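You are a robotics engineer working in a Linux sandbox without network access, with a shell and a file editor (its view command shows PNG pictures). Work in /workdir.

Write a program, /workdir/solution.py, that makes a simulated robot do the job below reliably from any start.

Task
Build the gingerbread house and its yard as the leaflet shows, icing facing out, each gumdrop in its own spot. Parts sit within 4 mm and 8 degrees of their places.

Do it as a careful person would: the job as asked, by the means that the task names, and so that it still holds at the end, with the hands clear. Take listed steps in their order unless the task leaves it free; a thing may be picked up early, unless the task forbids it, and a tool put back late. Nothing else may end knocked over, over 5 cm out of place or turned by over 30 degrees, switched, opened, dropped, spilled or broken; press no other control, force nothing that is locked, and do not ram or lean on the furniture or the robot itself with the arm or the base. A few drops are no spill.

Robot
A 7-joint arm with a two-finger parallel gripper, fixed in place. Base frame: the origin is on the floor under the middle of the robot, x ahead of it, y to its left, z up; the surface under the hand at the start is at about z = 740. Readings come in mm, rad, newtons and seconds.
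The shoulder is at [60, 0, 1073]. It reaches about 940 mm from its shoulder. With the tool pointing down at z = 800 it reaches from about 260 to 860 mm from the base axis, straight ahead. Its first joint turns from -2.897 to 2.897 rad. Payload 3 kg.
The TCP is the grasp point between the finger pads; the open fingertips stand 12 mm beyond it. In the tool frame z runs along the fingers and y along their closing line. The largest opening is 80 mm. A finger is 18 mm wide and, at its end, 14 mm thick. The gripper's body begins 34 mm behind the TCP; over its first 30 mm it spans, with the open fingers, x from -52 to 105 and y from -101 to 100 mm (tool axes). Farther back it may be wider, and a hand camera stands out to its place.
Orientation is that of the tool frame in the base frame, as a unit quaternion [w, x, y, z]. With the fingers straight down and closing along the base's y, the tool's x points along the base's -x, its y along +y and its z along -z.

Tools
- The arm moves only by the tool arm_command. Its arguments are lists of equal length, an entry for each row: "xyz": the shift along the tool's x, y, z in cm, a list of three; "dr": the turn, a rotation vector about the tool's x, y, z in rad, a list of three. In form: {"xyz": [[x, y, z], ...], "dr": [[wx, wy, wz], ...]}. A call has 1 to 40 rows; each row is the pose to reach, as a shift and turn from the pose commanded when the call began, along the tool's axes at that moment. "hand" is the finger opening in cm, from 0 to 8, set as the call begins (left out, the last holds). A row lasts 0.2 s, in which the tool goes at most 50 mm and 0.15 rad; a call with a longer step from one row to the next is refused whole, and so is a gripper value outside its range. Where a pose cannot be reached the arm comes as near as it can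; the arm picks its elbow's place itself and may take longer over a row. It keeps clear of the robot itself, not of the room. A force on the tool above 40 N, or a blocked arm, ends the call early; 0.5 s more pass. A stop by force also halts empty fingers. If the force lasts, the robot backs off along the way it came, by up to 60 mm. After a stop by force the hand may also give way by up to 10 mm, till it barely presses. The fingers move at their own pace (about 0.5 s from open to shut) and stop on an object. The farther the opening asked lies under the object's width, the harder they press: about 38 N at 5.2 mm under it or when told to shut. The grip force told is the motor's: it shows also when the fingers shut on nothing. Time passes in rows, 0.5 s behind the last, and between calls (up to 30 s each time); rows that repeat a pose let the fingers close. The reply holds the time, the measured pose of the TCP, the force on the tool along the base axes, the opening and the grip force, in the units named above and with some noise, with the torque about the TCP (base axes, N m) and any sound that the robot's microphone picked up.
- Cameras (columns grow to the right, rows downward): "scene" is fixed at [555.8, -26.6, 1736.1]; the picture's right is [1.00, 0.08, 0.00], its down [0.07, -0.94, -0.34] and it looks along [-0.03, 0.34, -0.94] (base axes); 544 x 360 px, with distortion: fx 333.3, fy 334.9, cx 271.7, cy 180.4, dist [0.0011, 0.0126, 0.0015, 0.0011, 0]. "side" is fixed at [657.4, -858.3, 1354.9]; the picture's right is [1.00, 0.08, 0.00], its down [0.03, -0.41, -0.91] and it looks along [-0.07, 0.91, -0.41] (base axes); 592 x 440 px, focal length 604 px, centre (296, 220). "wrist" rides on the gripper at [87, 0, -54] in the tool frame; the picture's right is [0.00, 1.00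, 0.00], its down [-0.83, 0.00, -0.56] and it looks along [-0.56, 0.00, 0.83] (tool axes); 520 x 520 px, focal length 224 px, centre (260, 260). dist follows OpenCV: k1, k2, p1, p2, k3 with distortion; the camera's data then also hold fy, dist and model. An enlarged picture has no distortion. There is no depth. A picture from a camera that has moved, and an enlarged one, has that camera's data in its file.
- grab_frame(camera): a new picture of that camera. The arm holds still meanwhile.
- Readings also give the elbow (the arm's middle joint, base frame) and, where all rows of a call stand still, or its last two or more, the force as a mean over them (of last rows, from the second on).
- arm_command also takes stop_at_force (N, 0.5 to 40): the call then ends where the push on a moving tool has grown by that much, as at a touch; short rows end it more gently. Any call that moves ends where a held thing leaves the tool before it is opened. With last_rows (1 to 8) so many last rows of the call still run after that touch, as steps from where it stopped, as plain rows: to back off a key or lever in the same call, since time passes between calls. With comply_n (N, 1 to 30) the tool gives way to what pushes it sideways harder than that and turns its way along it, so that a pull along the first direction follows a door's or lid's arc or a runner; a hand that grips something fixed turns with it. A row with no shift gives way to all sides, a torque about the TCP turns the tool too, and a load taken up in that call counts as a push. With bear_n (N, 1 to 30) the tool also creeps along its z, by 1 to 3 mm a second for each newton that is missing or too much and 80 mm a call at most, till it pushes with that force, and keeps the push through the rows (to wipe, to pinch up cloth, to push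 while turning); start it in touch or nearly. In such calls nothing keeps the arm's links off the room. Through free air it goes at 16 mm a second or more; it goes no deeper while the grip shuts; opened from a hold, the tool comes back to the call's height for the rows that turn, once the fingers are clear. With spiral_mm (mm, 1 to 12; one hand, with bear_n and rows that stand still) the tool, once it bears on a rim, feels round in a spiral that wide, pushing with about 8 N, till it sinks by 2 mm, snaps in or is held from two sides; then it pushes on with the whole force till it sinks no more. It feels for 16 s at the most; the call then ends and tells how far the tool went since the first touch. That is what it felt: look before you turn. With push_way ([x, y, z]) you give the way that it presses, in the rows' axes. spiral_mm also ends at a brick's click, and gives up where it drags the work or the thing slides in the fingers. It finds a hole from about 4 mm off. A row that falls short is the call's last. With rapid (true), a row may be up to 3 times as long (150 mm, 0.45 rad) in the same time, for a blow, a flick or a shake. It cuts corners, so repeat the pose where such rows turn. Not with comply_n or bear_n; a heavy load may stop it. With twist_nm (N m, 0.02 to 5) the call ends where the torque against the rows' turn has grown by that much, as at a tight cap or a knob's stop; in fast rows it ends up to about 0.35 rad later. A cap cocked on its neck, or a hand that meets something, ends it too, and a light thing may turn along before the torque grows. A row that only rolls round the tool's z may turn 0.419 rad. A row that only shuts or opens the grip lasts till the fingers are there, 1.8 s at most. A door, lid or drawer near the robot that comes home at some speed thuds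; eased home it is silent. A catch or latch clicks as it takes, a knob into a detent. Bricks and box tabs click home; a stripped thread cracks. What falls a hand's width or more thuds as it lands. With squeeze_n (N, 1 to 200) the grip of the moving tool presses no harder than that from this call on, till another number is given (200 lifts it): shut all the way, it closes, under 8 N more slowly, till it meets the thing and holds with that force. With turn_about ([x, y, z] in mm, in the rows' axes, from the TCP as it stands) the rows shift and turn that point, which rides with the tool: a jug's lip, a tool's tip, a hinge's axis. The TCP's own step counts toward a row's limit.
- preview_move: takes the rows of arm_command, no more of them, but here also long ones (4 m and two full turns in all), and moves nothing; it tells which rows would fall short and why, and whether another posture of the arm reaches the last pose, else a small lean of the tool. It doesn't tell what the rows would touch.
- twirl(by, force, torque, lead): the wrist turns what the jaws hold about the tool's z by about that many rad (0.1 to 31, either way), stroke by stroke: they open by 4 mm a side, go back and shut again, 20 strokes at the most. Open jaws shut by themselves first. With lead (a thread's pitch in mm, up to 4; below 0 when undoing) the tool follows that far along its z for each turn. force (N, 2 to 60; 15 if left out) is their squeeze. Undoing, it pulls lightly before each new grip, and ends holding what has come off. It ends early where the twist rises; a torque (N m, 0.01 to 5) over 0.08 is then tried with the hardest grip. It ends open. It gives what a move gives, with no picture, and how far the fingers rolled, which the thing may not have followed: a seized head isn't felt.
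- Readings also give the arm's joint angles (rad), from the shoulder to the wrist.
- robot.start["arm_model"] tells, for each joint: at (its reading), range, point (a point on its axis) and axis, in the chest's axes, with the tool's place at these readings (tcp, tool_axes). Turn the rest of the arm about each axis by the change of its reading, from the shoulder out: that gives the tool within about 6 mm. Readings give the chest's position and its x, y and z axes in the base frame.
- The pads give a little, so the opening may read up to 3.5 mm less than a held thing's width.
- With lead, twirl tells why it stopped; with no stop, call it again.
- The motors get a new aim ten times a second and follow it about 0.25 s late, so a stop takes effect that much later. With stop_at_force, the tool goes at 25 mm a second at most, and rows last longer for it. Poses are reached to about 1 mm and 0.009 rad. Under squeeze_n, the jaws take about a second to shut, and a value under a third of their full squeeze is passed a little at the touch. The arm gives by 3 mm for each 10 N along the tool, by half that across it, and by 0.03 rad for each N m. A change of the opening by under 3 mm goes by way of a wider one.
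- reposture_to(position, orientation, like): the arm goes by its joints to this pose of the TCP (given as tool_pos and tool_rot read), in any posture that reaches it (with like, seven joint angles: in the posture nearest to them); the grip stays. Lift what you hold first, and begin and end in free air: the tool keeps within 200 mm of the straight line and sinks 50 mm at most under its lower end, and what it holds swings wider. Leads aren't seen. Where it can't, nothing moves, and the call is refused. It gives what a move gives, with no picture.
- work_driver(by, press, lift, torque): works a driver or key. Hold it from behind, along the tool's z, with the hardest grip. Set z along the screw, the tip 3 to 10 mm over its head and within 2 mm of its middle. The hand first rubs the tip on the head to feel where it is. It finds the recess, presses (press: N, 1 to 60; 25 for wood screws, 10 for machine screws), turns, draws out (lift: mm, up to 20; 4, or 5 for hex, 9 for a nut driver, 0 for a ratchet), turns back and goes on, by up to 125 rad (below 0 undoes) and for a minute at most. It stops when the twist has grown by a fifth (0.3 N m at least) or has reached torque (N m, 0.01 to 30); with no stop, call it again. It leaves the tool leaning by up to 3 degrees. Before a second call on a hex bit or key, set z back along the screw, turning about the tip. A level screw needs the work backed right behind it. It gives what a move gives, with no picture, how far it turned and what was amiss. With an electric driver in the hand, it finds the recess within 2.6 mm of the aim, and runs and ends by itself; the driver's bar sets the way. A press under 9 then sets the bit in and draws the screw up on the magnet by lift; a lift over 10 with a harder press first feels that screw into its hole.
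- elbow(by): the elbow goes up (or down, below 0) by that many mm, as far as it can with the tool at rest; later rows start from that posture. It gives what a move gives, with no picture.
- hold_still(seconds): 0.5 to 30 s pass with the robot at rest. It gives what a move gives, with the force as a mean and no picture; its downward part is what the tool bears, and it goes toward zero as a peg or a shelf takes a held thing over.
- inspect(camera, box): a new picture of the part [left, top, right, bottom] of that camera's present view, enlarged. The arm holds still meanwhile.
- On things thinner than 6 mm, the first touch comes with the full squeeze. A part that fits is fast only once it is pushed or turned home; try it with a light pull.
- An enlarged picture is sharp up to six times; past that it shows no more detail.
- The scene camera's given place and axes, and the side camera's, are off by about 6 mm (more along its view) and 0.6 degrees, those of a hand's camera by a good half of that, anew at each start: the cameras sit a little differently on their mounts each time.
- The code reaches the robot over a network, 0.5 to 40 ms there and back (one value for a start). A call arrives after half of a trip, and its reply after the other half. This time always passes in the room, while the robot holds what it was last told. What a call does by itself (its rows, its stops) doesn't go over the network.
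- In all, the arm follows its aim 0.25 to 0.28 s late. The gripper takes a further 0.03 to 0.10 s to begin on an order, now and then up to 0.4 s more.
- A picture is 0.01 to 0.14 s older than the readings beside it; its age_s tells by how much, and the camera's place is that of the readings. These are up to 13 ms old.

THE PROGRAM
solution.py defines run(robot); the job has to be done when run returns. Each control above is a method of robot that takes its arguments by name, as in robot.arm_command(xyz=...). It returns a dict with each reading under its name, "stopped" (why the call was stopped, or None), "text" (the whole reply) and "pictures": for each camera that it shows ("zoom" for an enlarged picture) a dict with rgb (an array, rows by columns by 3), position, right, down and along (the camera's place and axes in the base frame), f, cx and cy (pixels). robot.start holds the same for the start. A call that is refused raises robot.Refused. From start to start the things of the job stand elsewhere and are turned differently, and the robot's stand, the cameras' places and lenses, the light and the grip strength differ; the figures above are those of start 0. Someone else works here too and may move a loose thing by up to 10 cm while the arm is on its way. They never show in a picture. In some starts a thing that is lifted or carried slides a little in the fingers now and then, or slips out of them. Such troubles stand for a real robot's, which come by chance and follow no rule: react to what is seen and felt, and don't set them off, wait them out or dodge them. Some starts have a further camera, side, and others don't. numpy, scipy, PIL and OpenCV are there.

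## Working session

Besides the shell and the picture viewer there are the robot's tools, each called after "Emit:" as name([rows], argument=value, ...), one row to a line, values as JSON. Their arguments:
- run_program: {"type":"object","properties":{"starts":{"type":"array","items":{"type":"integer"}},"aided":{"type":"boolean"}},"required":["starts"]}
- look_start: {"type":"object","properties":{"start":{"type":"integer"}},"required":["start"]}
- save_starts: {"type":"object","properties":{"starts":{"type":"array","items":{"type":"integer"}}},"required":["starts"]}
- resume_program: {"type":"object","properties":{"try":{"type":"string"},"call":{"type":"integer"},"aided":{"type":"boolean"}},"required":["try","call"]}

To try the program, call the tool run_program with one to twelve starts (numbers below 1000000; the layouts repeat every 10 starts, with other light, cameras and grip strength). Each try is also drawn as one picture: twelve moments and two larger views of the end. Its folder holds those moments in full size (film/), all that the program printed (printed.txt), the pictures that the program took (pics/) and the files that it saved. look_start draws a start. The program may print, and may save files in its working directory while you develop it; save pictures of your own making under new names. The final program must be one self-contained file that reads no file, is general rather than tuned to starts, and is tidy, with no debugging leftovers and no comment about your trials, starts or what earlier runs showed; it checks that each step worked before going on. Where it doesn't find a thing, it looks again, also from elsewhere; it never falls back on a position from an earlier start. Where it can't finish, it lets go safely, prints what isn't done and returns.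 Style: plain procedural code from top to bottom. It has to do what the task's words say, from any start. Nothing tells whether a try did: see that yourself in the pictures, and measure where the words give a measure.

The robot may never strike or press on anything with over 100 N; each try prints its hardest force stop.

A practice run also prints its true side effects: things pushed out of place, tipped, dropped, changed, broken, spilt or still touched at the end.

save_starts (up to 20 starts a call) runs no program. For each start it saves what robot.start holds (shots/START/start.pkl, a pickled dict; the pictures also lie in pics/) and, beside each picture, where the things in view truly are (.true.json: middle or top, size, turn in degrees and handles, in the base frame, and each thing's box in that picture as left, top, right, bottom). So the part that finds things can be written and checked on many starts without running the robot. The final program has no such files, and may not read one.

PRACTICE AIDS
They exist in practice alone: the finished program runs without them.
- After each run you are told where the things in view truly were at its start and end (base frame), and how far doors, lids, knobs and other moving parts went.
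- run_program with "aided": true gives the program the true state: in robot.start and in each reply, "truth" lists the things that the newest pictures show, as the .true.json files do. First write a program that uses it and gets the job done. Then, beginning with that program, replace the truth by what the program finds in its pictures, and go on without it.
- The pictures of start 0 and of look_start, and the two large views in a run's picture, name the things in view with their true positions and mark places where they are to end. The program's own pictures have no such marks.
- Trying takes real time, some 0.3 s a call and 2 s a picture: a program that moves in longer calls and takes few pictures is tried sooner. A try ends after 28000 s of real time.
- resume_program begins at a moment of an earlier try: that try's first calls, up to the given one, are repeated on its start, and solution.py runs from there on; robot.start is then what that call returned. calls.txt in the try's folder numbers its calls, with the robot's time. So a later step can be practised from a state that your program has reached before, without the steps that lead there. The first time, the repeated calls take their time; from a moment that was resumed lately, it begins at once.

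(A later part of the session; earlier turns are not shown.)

```bash
cd /workdir && sed -n 900,1330p solution.py
```

```text
    for spin in (-90, 0, 90, 180):
        travel(cell, viewpoint(cell, point, spin), hand=4)
        views.append(look(cell, point + ring(2 * reach, 2 * reach, 0)))
    return views


def track_surroundings(cell, point, views):
    """Update the stands near a point, and the parts in the racks, which a falling part can tip in their slots."""
    for stand in STANDS:
        if norm(pose_of(cell, stand)[:3, 3] - point) < 1.2 * NEARBY and not track(cell, stand, views):
            seek_again(cell, stand)
    for name, (_, rack, slot, _) in PARTS.items():
        if rack and name in carried_by(cell, rack) and name not in cell.strays:
            upright_pose = pose_of(cell, rack) @ slot
            if norm(upright_pose[:3, 3] - point) < NEARBY:
                pose, share = measure(cell, name, views, freedoms(y=1.5, roll=9), guess=upright_pose)
                put(cell, name, rack, pose if share > ENOUGH and apart(pose, upright_pose)[1] > 2 else upright_pose)


def foreground(cell, name, view):
    """How likely each pixel is to show a lost part: it is no bare table or stand, not the leaflet, hardly another
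    known thing, and no part of what reaches out of the picture, as the floor does."""
    bare, known = likeness(view, "table"), covered_by(view, solids_but(cell, [name, *STANDS]) + view.hand)
    for stand in STANDS:
        top = covered_by(view, [(SHAPES[stand], pose_of(cell, stand) @ np.diag([1, 1, 0, 1]))])
        known |= covered_by(view, [(SHAPES[stand], pose_of(cell, stand))]) & ~top
        bare[top] = likeness(view, "snow" if stand == "board" else "wood")[top]
    odd = np.maximum(1 - bare, likeness(view, "cream")) if kind_of(name) == "fence" else 1 - bare
    odd = ndimage.grey_opening(ndimage.grey_closing(odd, 3), 5)
    blobs = ndimage.label(ndimage.binary_opening((odd > 0.8) & ~known, iterations=6))[0]
    outer = np.isin(blobs, np.r_[blobs[8], blobs[-9], blobs[:, 8], blobs[:, -9]]) & (blobs > 0)
    odd[outer | covered_by(view, [(SHAPES["leaflet"], pose_of(cell, "leaflet"))])] = 0
    return cv2.GaussianBlur(np.where(known, 0.6 * odd, odd), (0, 0), 2)


def silhouette_fits(cell, name, views, point):
    """Scores and poses round a point at which a part matches the foreground of all views, by a random descent."""
    masks, shape = [foreground(cell, name, view) for view in views], shape_of(name)
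    random, middle, count = np.random.default_rng(0), (shape.low + shape.high) / 2, 600
    cloud = random.uniform(shape.low - 8, shape.high + 8, (4000, 3)) * [1, shape.turned, 1]
    depth = distance(shape, cloud)
    inner, outer = cloud[abs(depth + 2) < 1][:60] - middle, cloud[abs(depth - 6) < 2][:60] - middle

    def filled(places):
        return np.mean([sample(mask, project(view, places), 0.3) for mask, view in zip(masks, views)], axis=(0, 2))

    places = random.uniform((-NEARBY, -NEARBY, 0), (NEARBY, NEARBY, 60), (30000, 3)) + [*point[:2], cell.table]
    places = places[np.argsort(-filled(places[:, None] + 0.3 * inner[:10]))[:count]]
    turns, scores = Rotation.random(count, random).as_matrix(), np.full(count, -9.0)
    for stride in np.geomspace(30, 1, 400):
        steps = random.normal(0, stride, (count, 6)) * (random.random((count, 6)) < 0.4)
        new_places = places + steps[:, :3] / 2
        new_turns = Rotation.from_rotvec(steps[:, 3:] / norm(shape.high - shape.low)).as_matrix() @ turns
        body, halo = (points @ new_turns.transpose(0, 2, 1) + new_places[:, None] for points in (inner, outer))
        unsupported = abs(body[..., 2].min(1) - cell.table - 11) - 9
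        new_scores = filled(body) - 0.6 * filled(halo) - 0.02 * unsupported.clip(0)
        better = new_scores > scores
        places[better], turns[better], scores[better] = new_places[better], new_turns[better], new_scores[better]
    while scores.max() > 0.25:
        best = scores.argmax()
        pose = as_pose(np.r_[places[best], Rotation.from_matrix(turns[best]).as_rotvec()])
        for flip in (0, 180):
            yield scores[best], pose @ frame(pitch=flip) @ frame(*-middle)
        scores[(norm(places - places[best], axis=1) < 10) & (abs(turns[:, :, 2] @ pose[:3, 2]) > 0.95)] = 0


def icing_vote(name, pose, views):
    """Above 0 if the views show white lines on a cookie's front or none on its back, else below."""
    shape, vote = shape_of(name), 0
    face = np.random.default_rng(0).uniform(shape.low, shape.high, (1500, 3)) * [1, 0, 1]
    face = moved(pose, face[distance(shape, face) < -2])
    for view in views:
        facing = unit(face[0] - view.pose[:3, 3]) @ pose[:3, 1]
        lines = view.rgb[..., 2] / (ndimage.grey_opening(view.rgb[..., 2], 11) + 4)
        white = sample(lines, project(view, face - 4 * np.sign(facing) * pose[:3, 1])[None]) > 1.4
        vote += facing ** 3 * np.clip(white.mean() / 0.05 - 1, -1, 1)
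    return vote


def cap_vote(pose, views):
    """Above 0 if the chimney looks redder round its feet than round its top, where the white cap belongs."""
    vote = 0
    for view, (z, sign) in itertools.product(views, ((2.5, 1), (CHIMNEY - 2.5, -1))):
        points = moved(pose, np.vstack([grid((-13, 13), (-10.8, 10.8), z), grid((-15.8, 15.8), (-5, 5), z)]))
        shown = ~hidden(points, view.pose[:3, 3], [(SHAPES["chimney"], pose)])
        red, green, _ = np.log(sample(view.rgb, project(view, points)[None])[0] + 4).T
        vote += sign * (red - green - 0.5) @ shown
    return vote


def fit_freely(cell, name, views, guess):
    shape = shape_of(name)
    middle = frame(*(shape.points.min(0) + shape.points.max(0)) / 2)
    pose, others, turn = guess @ middle, solids_but(cell, [name]), 250 / norm(shape.high - shape.low)
    spin = 0 if shape.turned else turn
    for span in 2 * [freedoms(3, 3, 3), freedoms(0, 0, 0, 2 * turn, 2 * turn, 2 * spin), freedoms(2, 2, 2)]:
        pose, share = fit(views, [(shape, inv(middle))], pose, others, span, freedoms(3, 3, 3, turn, turn, spin))
    return pose @ inv(middle), share


def fit_resting(cell, name, views, guess):
    """The best fit near a guess of a part that rests squarely on the table or on a stand."""
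    shape, others, fits = shape_of(name), solids_but(cell, [name]), []
    middle = (shape.low + shape.high) / 2
    x, y, _ = moved(guess, middle)
    stands = [(SHAPES[stand], pose_of(cell, stand)) for stand in STANDS]
    level = cell.table + PLATE * hidden([(x, y, cell.table)], (x, y, cell.table + PLATE), stands)[0]
    for (pitch, roll), yaw in itertools.product(((0, 90), (90, 0), (0, 0), (180, 0)), range(0, 360, 30)):
        posture = frame(pitch=pitch, roll=roll) @ frame(*-middle)
        posture = raised(posture, -moved(posture, shape.points)[:, 2].min())
        pose, share = fit(views, [(shape, posture)], frame(x, y, level, yaw), others, freedoms(6, 6, yaw=15))
        fits.append((pose @ posture, share))
    return max(fits, key=lambda result: result[1])


def overlap(cell, name, pose):
    """The share of a part at a pose that would lie in the table or another thing.  On edge, it may stand in a slot."""
    shape = shape_of(name)
    core = moved(pose, shape.points * [0.5 if shape.turned else 0.9, 0, 0.9] + [0, 0, 0.1 * shape.points[:, 2].mean()])
    if core[:, 2].mean() < cell.table + 1.5:
        return 1
    on_edge = abs(pose[2, 2]) > 0.9 if shape.turned else abs(pose[2, 1]) < 0.4
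    if on_edge and core[:, 2].min() > cell.table + PLATE - TAB - 2:
        core = core[core[:, 2] > min(cell.table + PLATE, np.median(core[:, 2]))]
    return max(np.mean(distance(other, moved(inv(at @ other.at), core)) < -1) for other, at in solids_but(cell, [name]))


def in_sight(cell, name, pose, views):
    """The share of a part at a pose that the views would show."""
    points, shown = moved(pose, shape_of(name).points), []
    for view in views:
        framed = (abs(project(view, points) / view.rgb.shape[1::-1] - 0.5) < 0.5).all(1)
        shown.append(framed & ~hidden(points, view.pose[:3, 3], view.hand + solids_but(cell, [name, *STANDS])))
    return np.mean(shown)


def at_rest(cell, name, pose):
    """A pose that is nearly flat or upright, made exactly so and set on the table or stand that it nearly touches."""
    points, up = shape_of(name).points, pose[:3, :3] @ nearest_axis(pose[2, :3])
    if up[2] < 0.998:
        return pose
    middle = frame(*moved(pose, points).mean(0))
    pose = middle @ as_pose(np.r_[0, 0, 0, np.cross(up, [0, 0, 1])]) @ inv(middle) @ pose
    over = (moved(pose, points)[:, 2].min() - cell.table + PLATE / 2) % PLATE - PLATE / 2
    return raised(pose, -over) if abs(over) < 2 else pose


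def locate(cell, name, views, point, likely):
    """The pose of a lost part in views round a point, or None.  Of poses that look alike, the one turned least
    from the first of the likely poses is taken, unless the icing or the cap says otherwise."""
    found = (pair for pair in silhouette_fits(cell, name, views, point) if overlap(cell, name, pair[1]) < 0.4)
    found = list(itertools.islice(found, 16))
    fits = [(score, *fit_freely(cell, name, views, guess)) for score, guess in found + [(0.5, pose) for pose in likely]]
    fits += [(score, *fit_resting(cell, name, views, guess)) for score, guess in found[:1]]
    best, merit = None, 0
    for score, pose, share in fits:
        if (share + max(score, 0.6) > 1.15 and score + share > merit and overlap(cell, name, pose) < 0.15
                and in_sight(cell, name, pose, views) > 0.4):
            best, merit = pose, score + share
    if best is None:
        return None
    if shape_of(name).turned:
        return best @ frame(yaw=np.degrees(np.arctan2(-best[2, 0], best[2, 1])))
    if name == "chimney" and cap_vote(best, views) < 0:
        best = best @ frame(z=CHIMNEY, pitch=180)
    alike = [best, best @ frame(z=ROOF, pitch=180)] if kind_of(name) == "roof" else [best]
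    alike += [pose @ frame(yaw=180) for pose in alike]
    best = min(alike, key=lambda pose: apart(pose, likely[0])[1])
    return best @ frame(yaw=180) if kind_of(name) in ICED and icing_vote(name, best, views) < -0.7 else best


def search_round(cell, name, middle, last):
    """Look from all sides for a lost part near a point of the table.  Returns its pose, or None."""
    _, rack, slot, _ = PARTS[name]
    point = np.r_[middle, cell.table + PLATE]
    views = views_round(cell, point, NEARBY)
    track_surroundings(cell, point, views)
    return locate(cell, name, views, point, [last] + ([pose_of(cell, rack) @ slot] if rack else []))


def misplacement(name, pose, place):
    """How far a part at a pose stands out of the room that it would fill at a place."""
    return distance(shape_of(name), moved(inv(place) @ pose, shape_of(name).points)).max()


def find_stray(cell, name):
    """Find a part that is not where it should be, first there and then farther off.  Tells whether it turns out
    to sit in its place on the board."""
    _, rack, slot, place = PARTS[name]
    last = pose_of(cell, name)
    del cell.things[name]
    cell.strays.discard(name)
    for middle in np.array([(0, 0)] + arc(0, 0, 1.7 * NEARBY, 0, 315, 8)) + last[:2, 3]:
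        pose = search_round(cell, name, middle, last)
        if pose is not None and norm(pose[:2, 3] - middle) > 0.7 * NEARBY:
            pose = search_round(cell, name, pose[:2, 3], last)
        if pose is not None:
            break
    else:
        raise RuntimeError(f"the {name} is lost")
    pose = at_rest(cell, name, pose)
    in_place = misplacement(name, pose, pose_of(cell, "board") @ place) < 2.5
    if in_place:
        cell.things[name] = "board", place
    elif rack and max(apart(pose, pose_of(cell, rack) @ slot)) < 2:
        cell.things[name] = rack, slot
    else:
        put(cell, name, None, pose)
        if rack or pose[2, 2] < 0.999:
            cell.strays.add(name)
    return in_place


# ---------------------------------------------------------------- choosing a grip

FACES, EDGES, ANY = (0, 180), (90, 270), range(0, 360, 30)

# kind: ways to hold it, the best first, each with the grasp point, the hand's turns there and the width
HOLDS = {
    "gable": [(frame(z=80), FACES, 7)],
    "wall": [(frame(z=43), FACES, 7)],
    "door": [(frame(0, y, 20), EDGES, 30) for y in (-7, -9)],
    "gumdrop": [(frame(z=z), ANY, 18.5) for z in (19.5, 21.5)],
    "roof": [(frame(z=ROOF - depth), FACES, 7) for depth in (16, 4)],
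    "chimney": [(frame(z=32), FACES, 22), (frame(z=30), EDGES, 32)],
    "forked tree": [(frame(z=48), FACES, 7)],
    "pointed tree": [(frame(x, 0, z), FACES, 7) for x, z in ((0, 78), (0, 80), (5, 80), (-5, 80))],
    "stick": [(frame(z=38), ANY, 10)],
    "fence": [(frame(z=19), FACES, 7), (frame(z=17), EDGES, 60)],
}
# kind: further ways to hold it when it has fallen
STRAY_HOLDS = {
    "gable": [(frame(x, 0, z), FACES, 7) for x, z in mirrored([(58, 43), (28, 66), (0, 92)])],
    "wall": [(frame(x, 0, z), FACES, 7) for x, z in mirrored([(32, 45), (38, 51)])],
    "door": [(frame(x, 0, z), FACES, 7) for x, z in mirrored([(11, 28), (0, 34)])],
    "gumdrop": [(frame(z=11), EDGES, 18.5)],
    "roof": [(frame(x, 0, ROOF - 4), FACES, 7) for x in (52, -52)],
    "forked tree": [(frame(x, 0, z), FACES, 7) for x, z in mirrored([(17, 40), (10, 56)])],
    "pointed tree": [(frame(x, 0, z), FACES, 7) for x, z in mirrored([(17, 40), (9, 66)])],
    "stick": [(frame(z=z), EDGES, 10) for z in (2, 20)],
    "fence": [(frame(x, 0, 22), FACES, 7) for x in (26, -26)],
}
# kind: lines (x, z, x, z) across its outline along which it can be pinched when it lies flat, also mirrored
PINCHES = {
    "gable": [(-30, -11, 30, -11), (67.8, 46.2, 63.2, 50.8)],
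    "wall": [(-26, -11, 26, -11), (0, -TAB, 0, 53.6), (15, -TAB, 15, 53.6)],
    "door": [(-14.7, 23, 14.7, 23), (-14.7, 5, 14.7, 5), (0, -TAB, 0, 42.5), (14.7, 0, -6.9, 40.8)],
    "forked tree": [(-23.8, 36.5, 23.8, 36.5), (-18, -11, 18, -11), (0, -TAB, 0, 63.5), (29.7, 0, -23.8, 35.9)],
    "pointed tree": [(-23.8, 36.5, 23.8, 36.5), (-14.8, 64, 14.8, 64), (-29.7, 1, 29.7, 1), (29.7, 0, -23.8, 35.9),
                     (23.8, 35.9, -14.8, 63.5)],
    "fence": [(-29.8, 5, 29.8, 5), (0, -TAB, 0, 30)],
}
# kind: the turns about its upright axis under which it looks the same
SAME = {"gumdrop": ANY, "stick": ANY, "chimney": FACES, "fence": FACES, "forked tree": FACES, "pointed tree": FACES}
# kind: the heights over its place at which it has to enter something narrow
GATES = {"gumdrop": (5,), "roof": (), "chimney": (), "pointed tree": (64, 36)}
CLEARING = frame(95, -55)   # a stretch of the board that stays empty
FLOORS = ([("board", frame(x, y)) for x, y in ((75, -35), (108, -73), (108, 73), (-108, -73))]
          + [("house rack", frame(0, y)) for y in (85, -85)])


def rest_for(name):
    _, rack, slot, _ = PARTS[name]
    return (rack, slot) if rack else ("board", CLEARING)


def likenesses(cell, name):
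    """The turns under which a part looks the same."""
    turns = [frame(yaw=turn) for turn in SAME.get(kind_of(name), (0,))]
    if kind_of(name) == "stick" and name in cell.strays:
        turns += [turn @ frame(z=40, pitch=180) for turn in turns]
    return turns


def make_spot(carrier, at, after, gates, final=False, stray=False, cost=0):
    """A spot is a part's pose on a carrier as it is let go and afterward, and the heights over that at which
    it has to enter something narrow."""
    return SimpleNamespace(carrier=carrier, at=at, after=after, gates=gates, final=final, stray=stray, cost=cost)


def final_spots(cell, name):
    """A part's place.  The second roof is let go steeper than it will lie, to leave room for a finger at the ridge."""
    kind, _, _, place = PARTS[name]
    poses = [place @ turn for turn in likenesses(cell, name)]
    if kind == "roof" and "roof" in map(kind_of, cell.done):
        poses = [place @ frame(0, 3.5, 1.5, roll=15) @ frame(y=-3.5)]
    return [make_spot("board", pose, place, GATES.get(kind, (TAB,)), final=True) for pose in poses]


def present_spot(cell, name):
    carrier, at = cell.things[name]
    stray = name in cell.strays
    return make_spot(carrier, at, at, (TAB,) if carrier in RACKS and not stray else (), stray=stray)


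def floor_spots(cell, name, posture, cost):
    """Where a part in some posture has room on the board or the house rack."""
    for (carrier, middle), yaw in itertools.product(FLOORS, range(0, 360, 45)):
        pose = middle @ frame(yaw=yaw) @ posture @ frame(z=-shape_of(name).high[2] / 2)
        way_down = [(shape_of(name), raised(pose_of(cell, carrier) @ pose, height)) for height in range(0, 80, 10)]
        if gap(way_down, solids_but(cell, [name, carrier])) > 5:
            yield make_spot(carrier, pose, pose, (), stray=True, cost=cost)


def standing_spots(cell, name):
    """Where a part can stand to be gripped anew.  A wall that lay flat is held by its top and its tab,
    so it has to stand on its side."""
    carrier, rest = rest_for(name)
    gates, spots = (TAB,) if carrier in RACKS else (), []
    if not np.allclose(rest, cell.things[name][1]):
        spots += [make_spot(carrier, rest @ turn, rest, gates) for turn in likenesses(cell, name)]
    backward = rest @ frame(yaw=180)
    if kind_of(name) not in SAME and not np.allclose(backward, cell.things[name][1]):
        spots.append(make_spot(carrier, backward, backward, gates, stray=True, cost=6))
    if kind_of(name) == "wall" and (name in carried_by(cell, "hand") or abs(pose_of(cell, name)[2, 0]) < 0.9):
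        for pitch in (90, -90):
            spots += floor_spots(cell, name, frame(z=SHAPES["wall"].high[0], pitch=pitch), 30)
    return spots


def lying_spots(cell, name):
    """Where a part can be laid down so that the next grip can stand it up.  A wall on its side stays so."""
    (x, y, _), high, spots = pose_of(cell, name)[2, :3], shape_of(name).high, []
    flat, on_side = frame(z=high[1], roll=np.copysign(90, y)), frame(z=high[0], pitch=np.copysign(90, -x))
    for spot in floor_spots(cell, name, on_side if kind_of(name) == "wall" and abs(x) > 0.9 else flat, 0):
        then = SimpleNamespace(**vars(cell))
        then.things, then.strays = {**cell.things, name: (spot.carrier, spot.at)}, {name}
        onward = final_spots(then, name) + standing_spots(then, name)
        plan = next(plans_for(then, name, holds_on(then, name), onward), None)
        if plan:
            spot.cost = plan.cost
            spots.append(spot)
    return spots


def crowding(cell, name, tool, width, opening):
    """The cost of the hand's nearness to other things at a pose, and on its ways there with and without the part."""
    cost = 0
    hands = [whole_hand(backed(tool, length), opening) for length in range(0, 49, 8)]
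    hands += [whole_hand(raised(tool, height), width) for height in range(4, 53, 6)]
    hands[0] += [(shape, wrist_of(cell, tool)) for shape in FOREARM]
    others = solids_but(cell, [name])
    for pieces, least, ample in ((slice(2), 0.2, 2.5), (slice(2, None), 2, 12)):
        solids = [piece for hand in hands for piece in hand[pieces]]
        lowest = min(moved(pose, shape.points)[:, 2].min() for shape, pose in solids)
        room = min(gap(solids, others), lowest - cell.table)
        if room <= least:
            return np.inf
        cost += 4 * max(0, (ample - room) / (ample - least)) ** 2
    return cost


def effort(cell, name, tool, width, opening, known):
    """The cost of a pose of the hand.  A pose near one that has failed costs more."""
    key = opening, *tool.round(2).flat
    if key not in known:
        cost = strain(cell, tool) + 2 * sum(max(apart(tool, failed)) < 15 for failed in cell.failed)
        known[key] = cost + crowding(cell, name, tool, width, opening) if cost < 50 else np.inf
    return known[key]


def opening_for(width):
    return min(width + 14, 80)


def pinches(kind):
    for x0, z0, x1, z1 in PINCHES.get(kind, ()):
        for side in (1, -1) if x0 + x1 else (1,):
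            slope = np.degrees(np.arctan2(z0 - z1, side * (x1 - x0)))
            yield frame(side * (x0 + x1) / 2, 0, (z0 + z1) / 2, pitch=slope), EDGES, np.hypot(x1 - x0, z1 - z0)


def shallow_grips(grip, up):
    """A grip drawn back until only the lower corners of the pads reach under the grasp point, with its cost."""
    slant, _, down = nearest_axis(up - up @ grip[:3, 1] * grip[:3, 1]) @ grip[:3, :3]
    for bite in (7, 4.2, 2.6) if down < -0.4 else ():
        x = (9.25 - 0.7 * bite) * np.clip(3 * slant, -1, 1)
        yield 6 - bite / 2, grip @ frame(x, 0, (9.25 * abs(slant) - x * slant - bite) / down - 12)


def holds_on(cell, name):
    """Cost, grip and width of each way to hold a part; a grip is the tool's pose in the part's axes.  A part that
    has fallen may be held from any side, and so shallowly that the fingers clear what it lies on."""
    kind, pose, stray = kind_of(name), pose_of(cell, name), name in cell.strays
    holds, leans = HOLDS[kind], range(-50, 51, 10)
    if stray:
        holds, leans = holds + STRAY_HOLDS.get(kind, []) + list(pinches(kind)), range(-180, 180, 10)
    for rank, (point, turns, width) in enumerate(holds):
        for yaw, lean in itertools.product(turns, leans):
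            full = point @ frame(yaw=yaw, pitch=lean, roll=180)
            if tilt_of(pose @ full) > MOST_TILT:
                continue
            for cost, grip in [(0, full), *(shallow_grips(full, pose[2, :3]) if stray else ())]:
                if not stray or gap(whole_hand(grip, width + 4), [(SHAPES[kind], np.eye(4))]) > 0:
                    yield cost + 3 * min(rank, 2) + (tilt_of(pose @ grip) / 25) ** 2, grip, width


def make_plan(cell, name, hold, spot, known):
    """A hold and a spot, with the tool's poses where the part is taken and let go, and the whole cost."""
    cost, grip, width = hold
    opening = min(width + (4 if kind_of(name) == "roof" else 8), 80)
    tools = [pose_of(cell, spot.carrier) @ spot.at @ grip]
    if tilt_of(tools[0]) > MOST_TILT:
        return None
    if cell.things[name][0] != "hand":
        tools.insert(0, pose_of(cell, name) @ grip)
        cost += effort(cell, name, tools[0], width, opening_for(width), known)
    if cost < np.inf:
        cost += effort(cell, name, tools[-1], width, opening, known)
    if cost == np.inf:
        return None
    cost += spot.cost + abs(to_polar(cell, tools[0])[5] - to_polar(cell, tools[-1])[5]) / 500
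    return SimpleNamespace(**{**vars(spot), "cost": cost}, name=name, grip=grip, width=width, opening=opening,
                           tools=tools, origin=None, lost=False, sure=False)


def plans_for(cell, name, holds, spots):
    """The plans that leave the hand room, the best first.  They are worked out only as far as they are asked for."""
    known, ready = {}, []
    for hold, spot in sorted(itertools.product(holds, spots), key=lambda pair: pair[0][0] + pair[1].cost):
        while ready and ready[0].cost <= hold[0] + spot.cost:
            yield ready.pop(0)
        plan = make_plan(cell, name, hold, spot, known)
        if plan:
            ready = sorted(ready + [plan], key=lambda each: each.cost)
    yield from ready


def choose(cell, name, holds, *kinds_of_spots):
    """The best plan that the arm can carry out, with the first kind of spots that has one, or None."""
    raise_elbow(cell)
```

```bash
cd /workdir && sed -n 1330,1700p solution.py
```

```text
    raise_elbow(cell)
    holds = list(holds)
    for spots in kinds_of_spots:
        for plan in itertools.islice(plans_for(cell, name, holds, spots(cell, name)), 40):
            if reachable(cell, plan.tools):
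                return plan
    return None


# ---------------------------------------------------------------- picking

def holding(cell):
    return cell.reply["width"] > 2.5


def between_pads(change):
    """The part of a change of pose, in the tool's axes, that the flat pads leave free."""
    return as_pose(as_step(change) * [1, 0, 1, 0, 1, 0])


def grasp(cell, plan):
    """Close the fingers on a part.  Tells whether they hold it; if not, its place is measured anew."""
    name = plan.name
    stand = cell.things[name][0] or name
    if not travel(cell, backed(plan.tools[0], 60), hand=opening_for(plan.width) / 10):
        cell.failed.append(plan.tools[0])
        return False
    if name not in cell.strays and not track(cell, stand, [look(cell, points_of(cell, stand))]):
        seek_again(cell, stand)
        return False
    goal = pose_of(cell, name) @ plan.grip
    go(cell, backed(goal, 42))
    if feel(cell, goal) or apart(cell.tool, goal)[0] < 3.5:
        settle(cell, goal, np.eye(4), 0.7)
        cell.gripped = between_pads(inv(cell.tool) @ goal) @ inv(plan.grip)
        set_fingers(cell, 0)
        if abs(cell.reply["width"] - plan.width + 1) < 2 + plan.width / 8:
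            return True
        set_fingers(cell, opening_for(plan.width))
    go(cell, backed(cell.tool, 60))
    cell.failed.append(goal)
    find_stray(cell, name)
    return False


def make_room(cell, name):
    """Draw a rack a little aside, by a part that stands in it, if that lets the hand take a part to its place.
    Tells whether there was such a way."""
    for handle, way in itertools.product(("left roof", "left stick"), ((1, 0), (-1, 0), (0, -1), (0, 1))):
        rack = PARTS[handle][1]
        if cell.things[handle][0] != rack or rack in cell.drawn:
            continue
        before = pose_of(cell, rack)
        shift = frame(*30 * before[:3, :2] @ way)
        put(cell, rack, None, shift @ before)
        helps = (gap([(SHAPES[rack], shift @ before)], solids_but(cell, [rack] + carried_by(cell, rack))) > 3
                 and choose(cell, name, holds_on(cell, name), final_spots))
        put(cell, rack, None, before)
        plan = helps and choose(cell, handle, holds_on(cell, handle), final_spots)
        if not plan:
            continue
        if grasp(cell, plan):
            cell.drawn.append(rack)
            feel(cell, shift @ cell.tool, 12, 2)
            set_fingers(cell, opening_for(plan.width))
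            go(cell, raised(cell.tool, 60))
            put(cell, rack, None, shift @ before)
            seek_again(cell, rack)
        return True
    return False


def pick(cell, name):
    """Take a part from where it stands.  Returns the plan for it."""
    for _ in range(6):
        plan = choose(cell, name, holds_on(cell, name), final_spots)
        if plan is None and name not in cell.strays and make_room(cell, name):
            continue
        plan = plan or choose(cell, name, holds_on(cell, name), standing_spots, lying_spots)
        if plan is None:
            break
        if grasp(cell, plan):
            plan.origin = present_spot(cell, name)
            cell.things[name] = "hand", cell.gripped
            follow(cell, [raised(cell.tool, height) for height in (2, 4, 7, 10, 14, 22, 35, 50, 60, 60)])
            return plan
    raise RuntimeError(f"the {name} could not be picked up")


def measure_held(cell, name, view):
    """Measure the part in the hand, which may have slid or turned between the pads.  It is taken to be as it was
    gripped or last seen; the larger a slide, the better it has to explain the picture, and one that goes straight
    down is the likeliest.  Tells whether the part was seen."""
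    held, others = cell.things[name][1], solids_but(cell, [name])

    def fit_from(slide, span=freedoms(), play=freedoms(0.2, 0.3, 0.2, 0.2, 0.1, 0.3)):
        return fit([view], [(shape_of(name), held)], cell.tool @ slide, others, span, play, (1, 0, 1))

    first, last = fit_from(cell.gripped @ inv(held)), fit_from(np.eye(4))
    best, merit = first if first[1] > last[1] - 0.04 else last
    seen = merit > ENOUGH
    depth = int(12 - moved(held, shape_of(name).points)[:, 2].min())
    for x, z, pitch in sorted(itertools.product((-7, 0, 7), range(-7, depth + 3, 7), range(-32, 33, 8)), key=norm):
        if merit > 0.95 - 0.045 * np.sqrt(norm([x, z, pitch])):
            break
        pose, share = fit_from(frame(x, 0, z, pitch=pitch), freedoms(4, 0, 4, pitch=4.5),
                               freedoms(1, 0.3, 1, 0.2, 1, 0.3))
        shift, turn = apart(cell.tool, pose)
        doubt = 0.045 * np.sqrt(np.hypot(shift, turn)) + 0.02 * np.clip(turn - 1, 0, 3)
        if share - doubt > merit and share > 0.6:
            best, merit, seen = pose, share - doubt, True
    if cell.tool[2, 3] - best[2, 3] > 5:
        fits = [fit_from(frame(*-drop * cell.tool[2, :3]), play=freedoms(1, 0.3, 1, 0.2, 0.1, 0.3))
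                for drop in range(4, max(depth, 6))]
        pose, share = max(fits, key=lambda result: result[1])
        if share > fit_from(inv(cell.tool) @ best)[1] - 0.1:
            best = pose
    if seen:
        cell.things[name] = "hand", between_pads(inv(cell.tool) @ best) @ held
    return seen


def look_at_held(cell, plan):
    """Measure the held part unless other parts hide it.  Returns the view and whether the plan still suits."""
    points = points_of(cell, plan.name)
    view = look(cell, np.vstack([points, points + 15 * cell.tool[:3, 2]]))
    parts = solids_but(cell, [plan.name] + list(STANDS))
    seen = holding(cell) and (hidden(points, view.pose[:3, 3], parts).mean() > 0.1
                              or measure_held(cell, plan.name, view))
    shift, turn = apart(np.eye(4), cell.things[plan.name][1] @ plan.grip)
    return view, seen and shift < 4 and turn < 4


def slipping_out(cell, plan):
    """Whether the held part has slid so far that little of it is left between the pads."""
    bites = []
    for held in (inv(plan.grip), cell.things[plan.name][1]):
        x, _, z = moved(held, shape_of(plan.name).points).T
        bites.append(12 - z[abs(x) < 9].min(initial=12))
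    return bites[1] < min(7, bites[0] - 4)


# ---------------------------------------------------------------- placing

# kind: the height over its place at which it arrives, and how it is held aside on the way down past the gables
HOVER = {"door": 135, "wall": 110, "pointed tree": 100}
ASIDE = {"door": frame(y=-10), "wall": frame(yaw=18)}
# shifts of the part that are tried in turn where it does not go in, a few at each attempt
NUDGES = [((0, 0), (0, 0), (0, 0.9), (0, -0.9)), ((0, 0), (1.5, 0), (-1.5, 0), (0, 1.7), (0, -1.7)),
          ((0, 0.5), (0, -0.5), (3, 0), (-3, 0))]


def look_at_work(cell, plan):
    """Measure the held part and what it is to be set on.  Tells whether the plan still suits them."""
    close, suits = look_at_held(cell, plan)
    if plan.carrier:
        plan.lost = not (track(cell, plan.carrier, [close, look(cell, points_of(cell, plan.carrier))]) or plan.sure)
    return suits and not plan.lost


def aim(cell, plan, height, offset=np.eye(4)):
    """The tool's pose with the held part at a height over its spot."""
    return raised(pose_of(cell, plan.carrier) @ plan.at @ offset, height) @ inv(cell.things[plan.name][1])


def height_left(cell, plan):
    return pose_of(cell, plan.name)[2, 3] - (pose_of(cell, plan.carrier) @ plan.at)[2, 3]


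def enter(cell, plan, gate, nudge):
    """Bring the held part over a narrow opening and a little way into it."""
    if feel(cell, aim(cell, plan, gate + 5, nudge)):
        if settle(cell, aim(cell, plan, gate + 2, nudge), cell.things[plan.name][1], 0.3):
            feel(cell, raised(cell.tool, gate - 4.5 - height_left(cell, plan)), 5, 2)
            if gate - 3 < height_left(cell, plan) < gate - 0.6:
                feel(cell, raised(cell.tool, -5), 9, 1.5)
    return height_left(cell, plan) < gate - 3


def push_home(cell, plan, force):
    """Lower the held part until it bears on something."""
    for _ in range(3):
        free = feel(cell, raised(cell.tool, -max(height_left(cell, plan), 0) - 1.5 - 0.3 * force), force, 1.5)
        if height_left(cell, plan) < 1 and (not free or cell.reply["ft_force"][2] > 2):
            return


def seat(cell, plan, nudges):
    """Work the held part into its spot by feel.  Tells whether it sits there."""
    gates = plan.gates
    feel(cell, aim(cell, plan, max(gates, default=8) + 12))
    if not look_at_work(cell, plan):
        return False
    for nudge in nudges:
        if not gates:
            settle(cell, aim(cell, plan, 5), cell.things[plan.name][1], 0.4)
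        if all(enter(cell, plan, gate, frame(*nudge)) for gate in gates):
            push_home(cell, plan, 7 if gates else 2.5)
        if abs(height_left(cell, plan)) < 1.6:
            return holding(cell)
        if not look_at_work(cell, plan):
            return False
        if abs(height_left(cell, plan)) < (4 if TAB in gates else 2.5):
            return True
        go(cell, raised(cell.tool, max(max(gates, default=0) + 6 - height_left(cell, plan), 4)), 4)
    return False


def bring_down(cell, plan, nudges):
    """Carry the held part over its spot and seat it.  Tells whether it sits there; if not, it is lifted again."""
    kind = kind_of(plan.name) if plan.final else None
    hover, aside = HOVER.get(kind, 45), ASIDE.get(kind, np.eye(4))
    going = travel(cell, aim(cell, plan, hover, aside)) and look_at_work(cell, plan)
    if going and kind in ASIDE:
        going = (settle(cell, aim(cell, plan, hover - 30, aside), cell.things[plan.name][1], 0.4)
                 and feel(cell, aim(cell, plan, 40, aside)) and feel(cell, aim(cell, plan, 40), 10))
    if going and seat(cell, plan, nudges):
        return True
    if kind in ASIDE and height_left(cell, plan) < 45:
        go(cell, raised(cell.tool, 40 - height_left(cell, plan)), 4)
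        go(cell, aim(cell, plan, 40, aside), 4)
    go(cell, raised(cell.tool, max(hover - height_left(cell, plan), 0)), 6)
    return False


def release(cell, plan):
    set_fingers(cell, plan.opening)
    cell.things[plan.name] = plan.carrier, plan.after
    cell.strays = cell.strays | {plan.name} if plan.stray else cell.strays - {plan.name}
    if kind_of(plan.name) == "roof":
        go(cell, cell.tool @ frame(z=-32), 3)
    go(cell, backed(cell.tool, 50), 10)


def set_down(cell, plan):
    """Set the held part in a spot and let it go.  Returns the plan followed, or None if it ended elsewhere.
    A part that will not go into its place is stood where it can be gripped anew.  One that is about to slip out
    is put straight back, except for a roof, which has no chamfer to guide it into the rack."""
    name, suits, sought = plan.name, look_at_held(cell, plan)[1], []
    back = SimpleNamespace(**{**vars(plan), **vars(plan.origin), "grip": inv(cell.things[name][1]), "sure": True})
    if kind_of(name) != "roof" and slipping_out(cell, plan) and seat(cell, back, NUDGES[0]):
        release(cell, back)
        return back
    for attempt in range(8):
        if not holding(cell):
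            return None
        if attempt or not suits:
            order = (final_spots, standing_spots) if attempt < 4 else (standing_spots, final_spots)
            plan = choose(cell, name, [(0, inv(cell.things[name][1]), plan.width)], *order, lying_spots)
        if plan is None:
            break
        plan.sure = plan.carrier in sought
        if bring_down(cell, plan, NUDGES[attempt % len(NUDGES)]):
            release(cell, plan)
            return plan
        cell.failed.append(plan.tools[-1])
        if plan.lost:
            seek_again(cell, plan.carrier)
            sought.append(plan.carrier)
    let_go(cell)
    return None


def let_go(cell):
    """Lower what the hand still holds onto its resting place, let go of it at the touch, and rise."""
    for name in carried_by(cell, "hand") if holding(cell) else ():
        carrier, rest = rest_for(name)
        goals = [pose_of(cell, carrier) @ rest @ frame(yaw=turn) @ grip
                 for grip in (inv(cell.things[name][1]), frame(pitch=180)) for turn in FACES]
        goal = next((tool for tool in goals if tilt_of(tool) <= MOST_TILT and reachable(cell, [tool])), goals[-1])
        travel(cell, raised(goal, 130))
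        feel(cell, goal)
        set_fingers(cell, opening_for(cell.reply["width"]))
        go(cell, backed(cell.tool, 50), 10)
    go(cell, from_polar(cell, aloft(cell, to_polar(cell, cell.tool))))


# ---------------------------------------------------------------- the job

def stands_right(cell, name, views):
    pose, share = measure(cell, name, views, freedoms(2, 2, roll=3), freedoms(1, 1, 0.5, 2, 1, 1))
    middle = frame(*(shape_of(name).low + shape_of(name).high) / 2)
    shift, turn = apart(pose_of(cell, name) @ middle, pose @ middle)
    return share > ENOUGH and shift < 4 and turn < 8


def verify(cell, name):
    """Look, if need be from several sides, whether a part stands where it was let go."""
    carrier, views = cell.things[name][0], []
    for spin in (None, 0, 90, 180, -90):
        if spin is not None:
            travel(cell, viewpoint(cell, pose_of(cell, name)[:3, 3], spin))
        views.append(look(cell, points_of(cell, carrier)))
        if track(cell, carrier, views) and stands_right(cell, name, views):
            return True
    return False


def install(cell, name):
    """Take a part to its place, if need be by way of new grips.  If it falls or does not go in, it is measured anew.
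    The work so far is then checked too."""
    for _ in range(8):
        meant = pick(cell, name)
        plan = set_down(cell, meant)
        smooth = plan and plan.carrier and (plan.final or not meant.final) and verify(cell, name)
        in_place = plan.final if smooth else find_stray(cell, name)
        if plan is None:
            look_over(cell)
        if in_place:
            cell.done.append(name)
            return
    raise RuntimeError(f"the {name} could not be set in its place")


def build_order(cell):
    """The leaflet's order.  Of the two roofs, the one nearer the robot comes first."""
    order, robot = list(PARTS), moved(inv(pose_of(cell, "board")), cell.shoulder)
    first = order.index("left roof")
    order[first:first + 2] = sorted(order[first:first + 2], key=lambda name: norm(PARTS[name][3][:3, 3] - robot))
    return order


def look_over(cell):
    """Check the work from all sides and put right what has shifted.  The roofs hide the walls."""
    views = views_round(cell, pose_of(cell, "board")[:3, 3], 150)
    if not track(cell, "board", views):
        seek_again(cell, "board")
        views = views_round(cell, pose_of(cell, "board")[:3, 3], 150)
    for name in [name for name in cell.done if kind_of(name) != "wall" and not stands_right(cell, name, views)]:
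        cell.done.remove(name)
        if find_stray(cell, name):
            cell.done.append(name)
        else:
            install(cell, name)


def run(robot):
    start, arm = robot.start, robot.start["arm_model"]
    cell = SimpleNamespace(robot=robot, things={}, strays=set(), done=[], drawn=[], failed=[], table=740,
                           calibrated=False, gripped=None, easy_spin=-np.degrees(np.mean(arm["range"][6])),
                           shoulder=np.add(start["chest position"], arm["point"][0] @ np.array(start["chest axes"])))
    note(cell, start)
    cell.mount = inv(cell.tool) @ camera_pose(start["pictures"]["wrist"])
    cell.ahead = to_polar(cell, cell.tool)[0]
    try:
        survey(cell)
        for name in build_order(cell):
            install(cell, name)
        look_over(cell)
    except (RuntimeError, robot.Refused) as trouble:
        with contextlib.suppress(robot.Refused):
            let_go(cell)
        print(f"Stopped: {trouble}.  Not in place: {', '.join(name for name in PARTS if name not in cell.done)}.")
    else:
        print("The house and its yard are built.")
```

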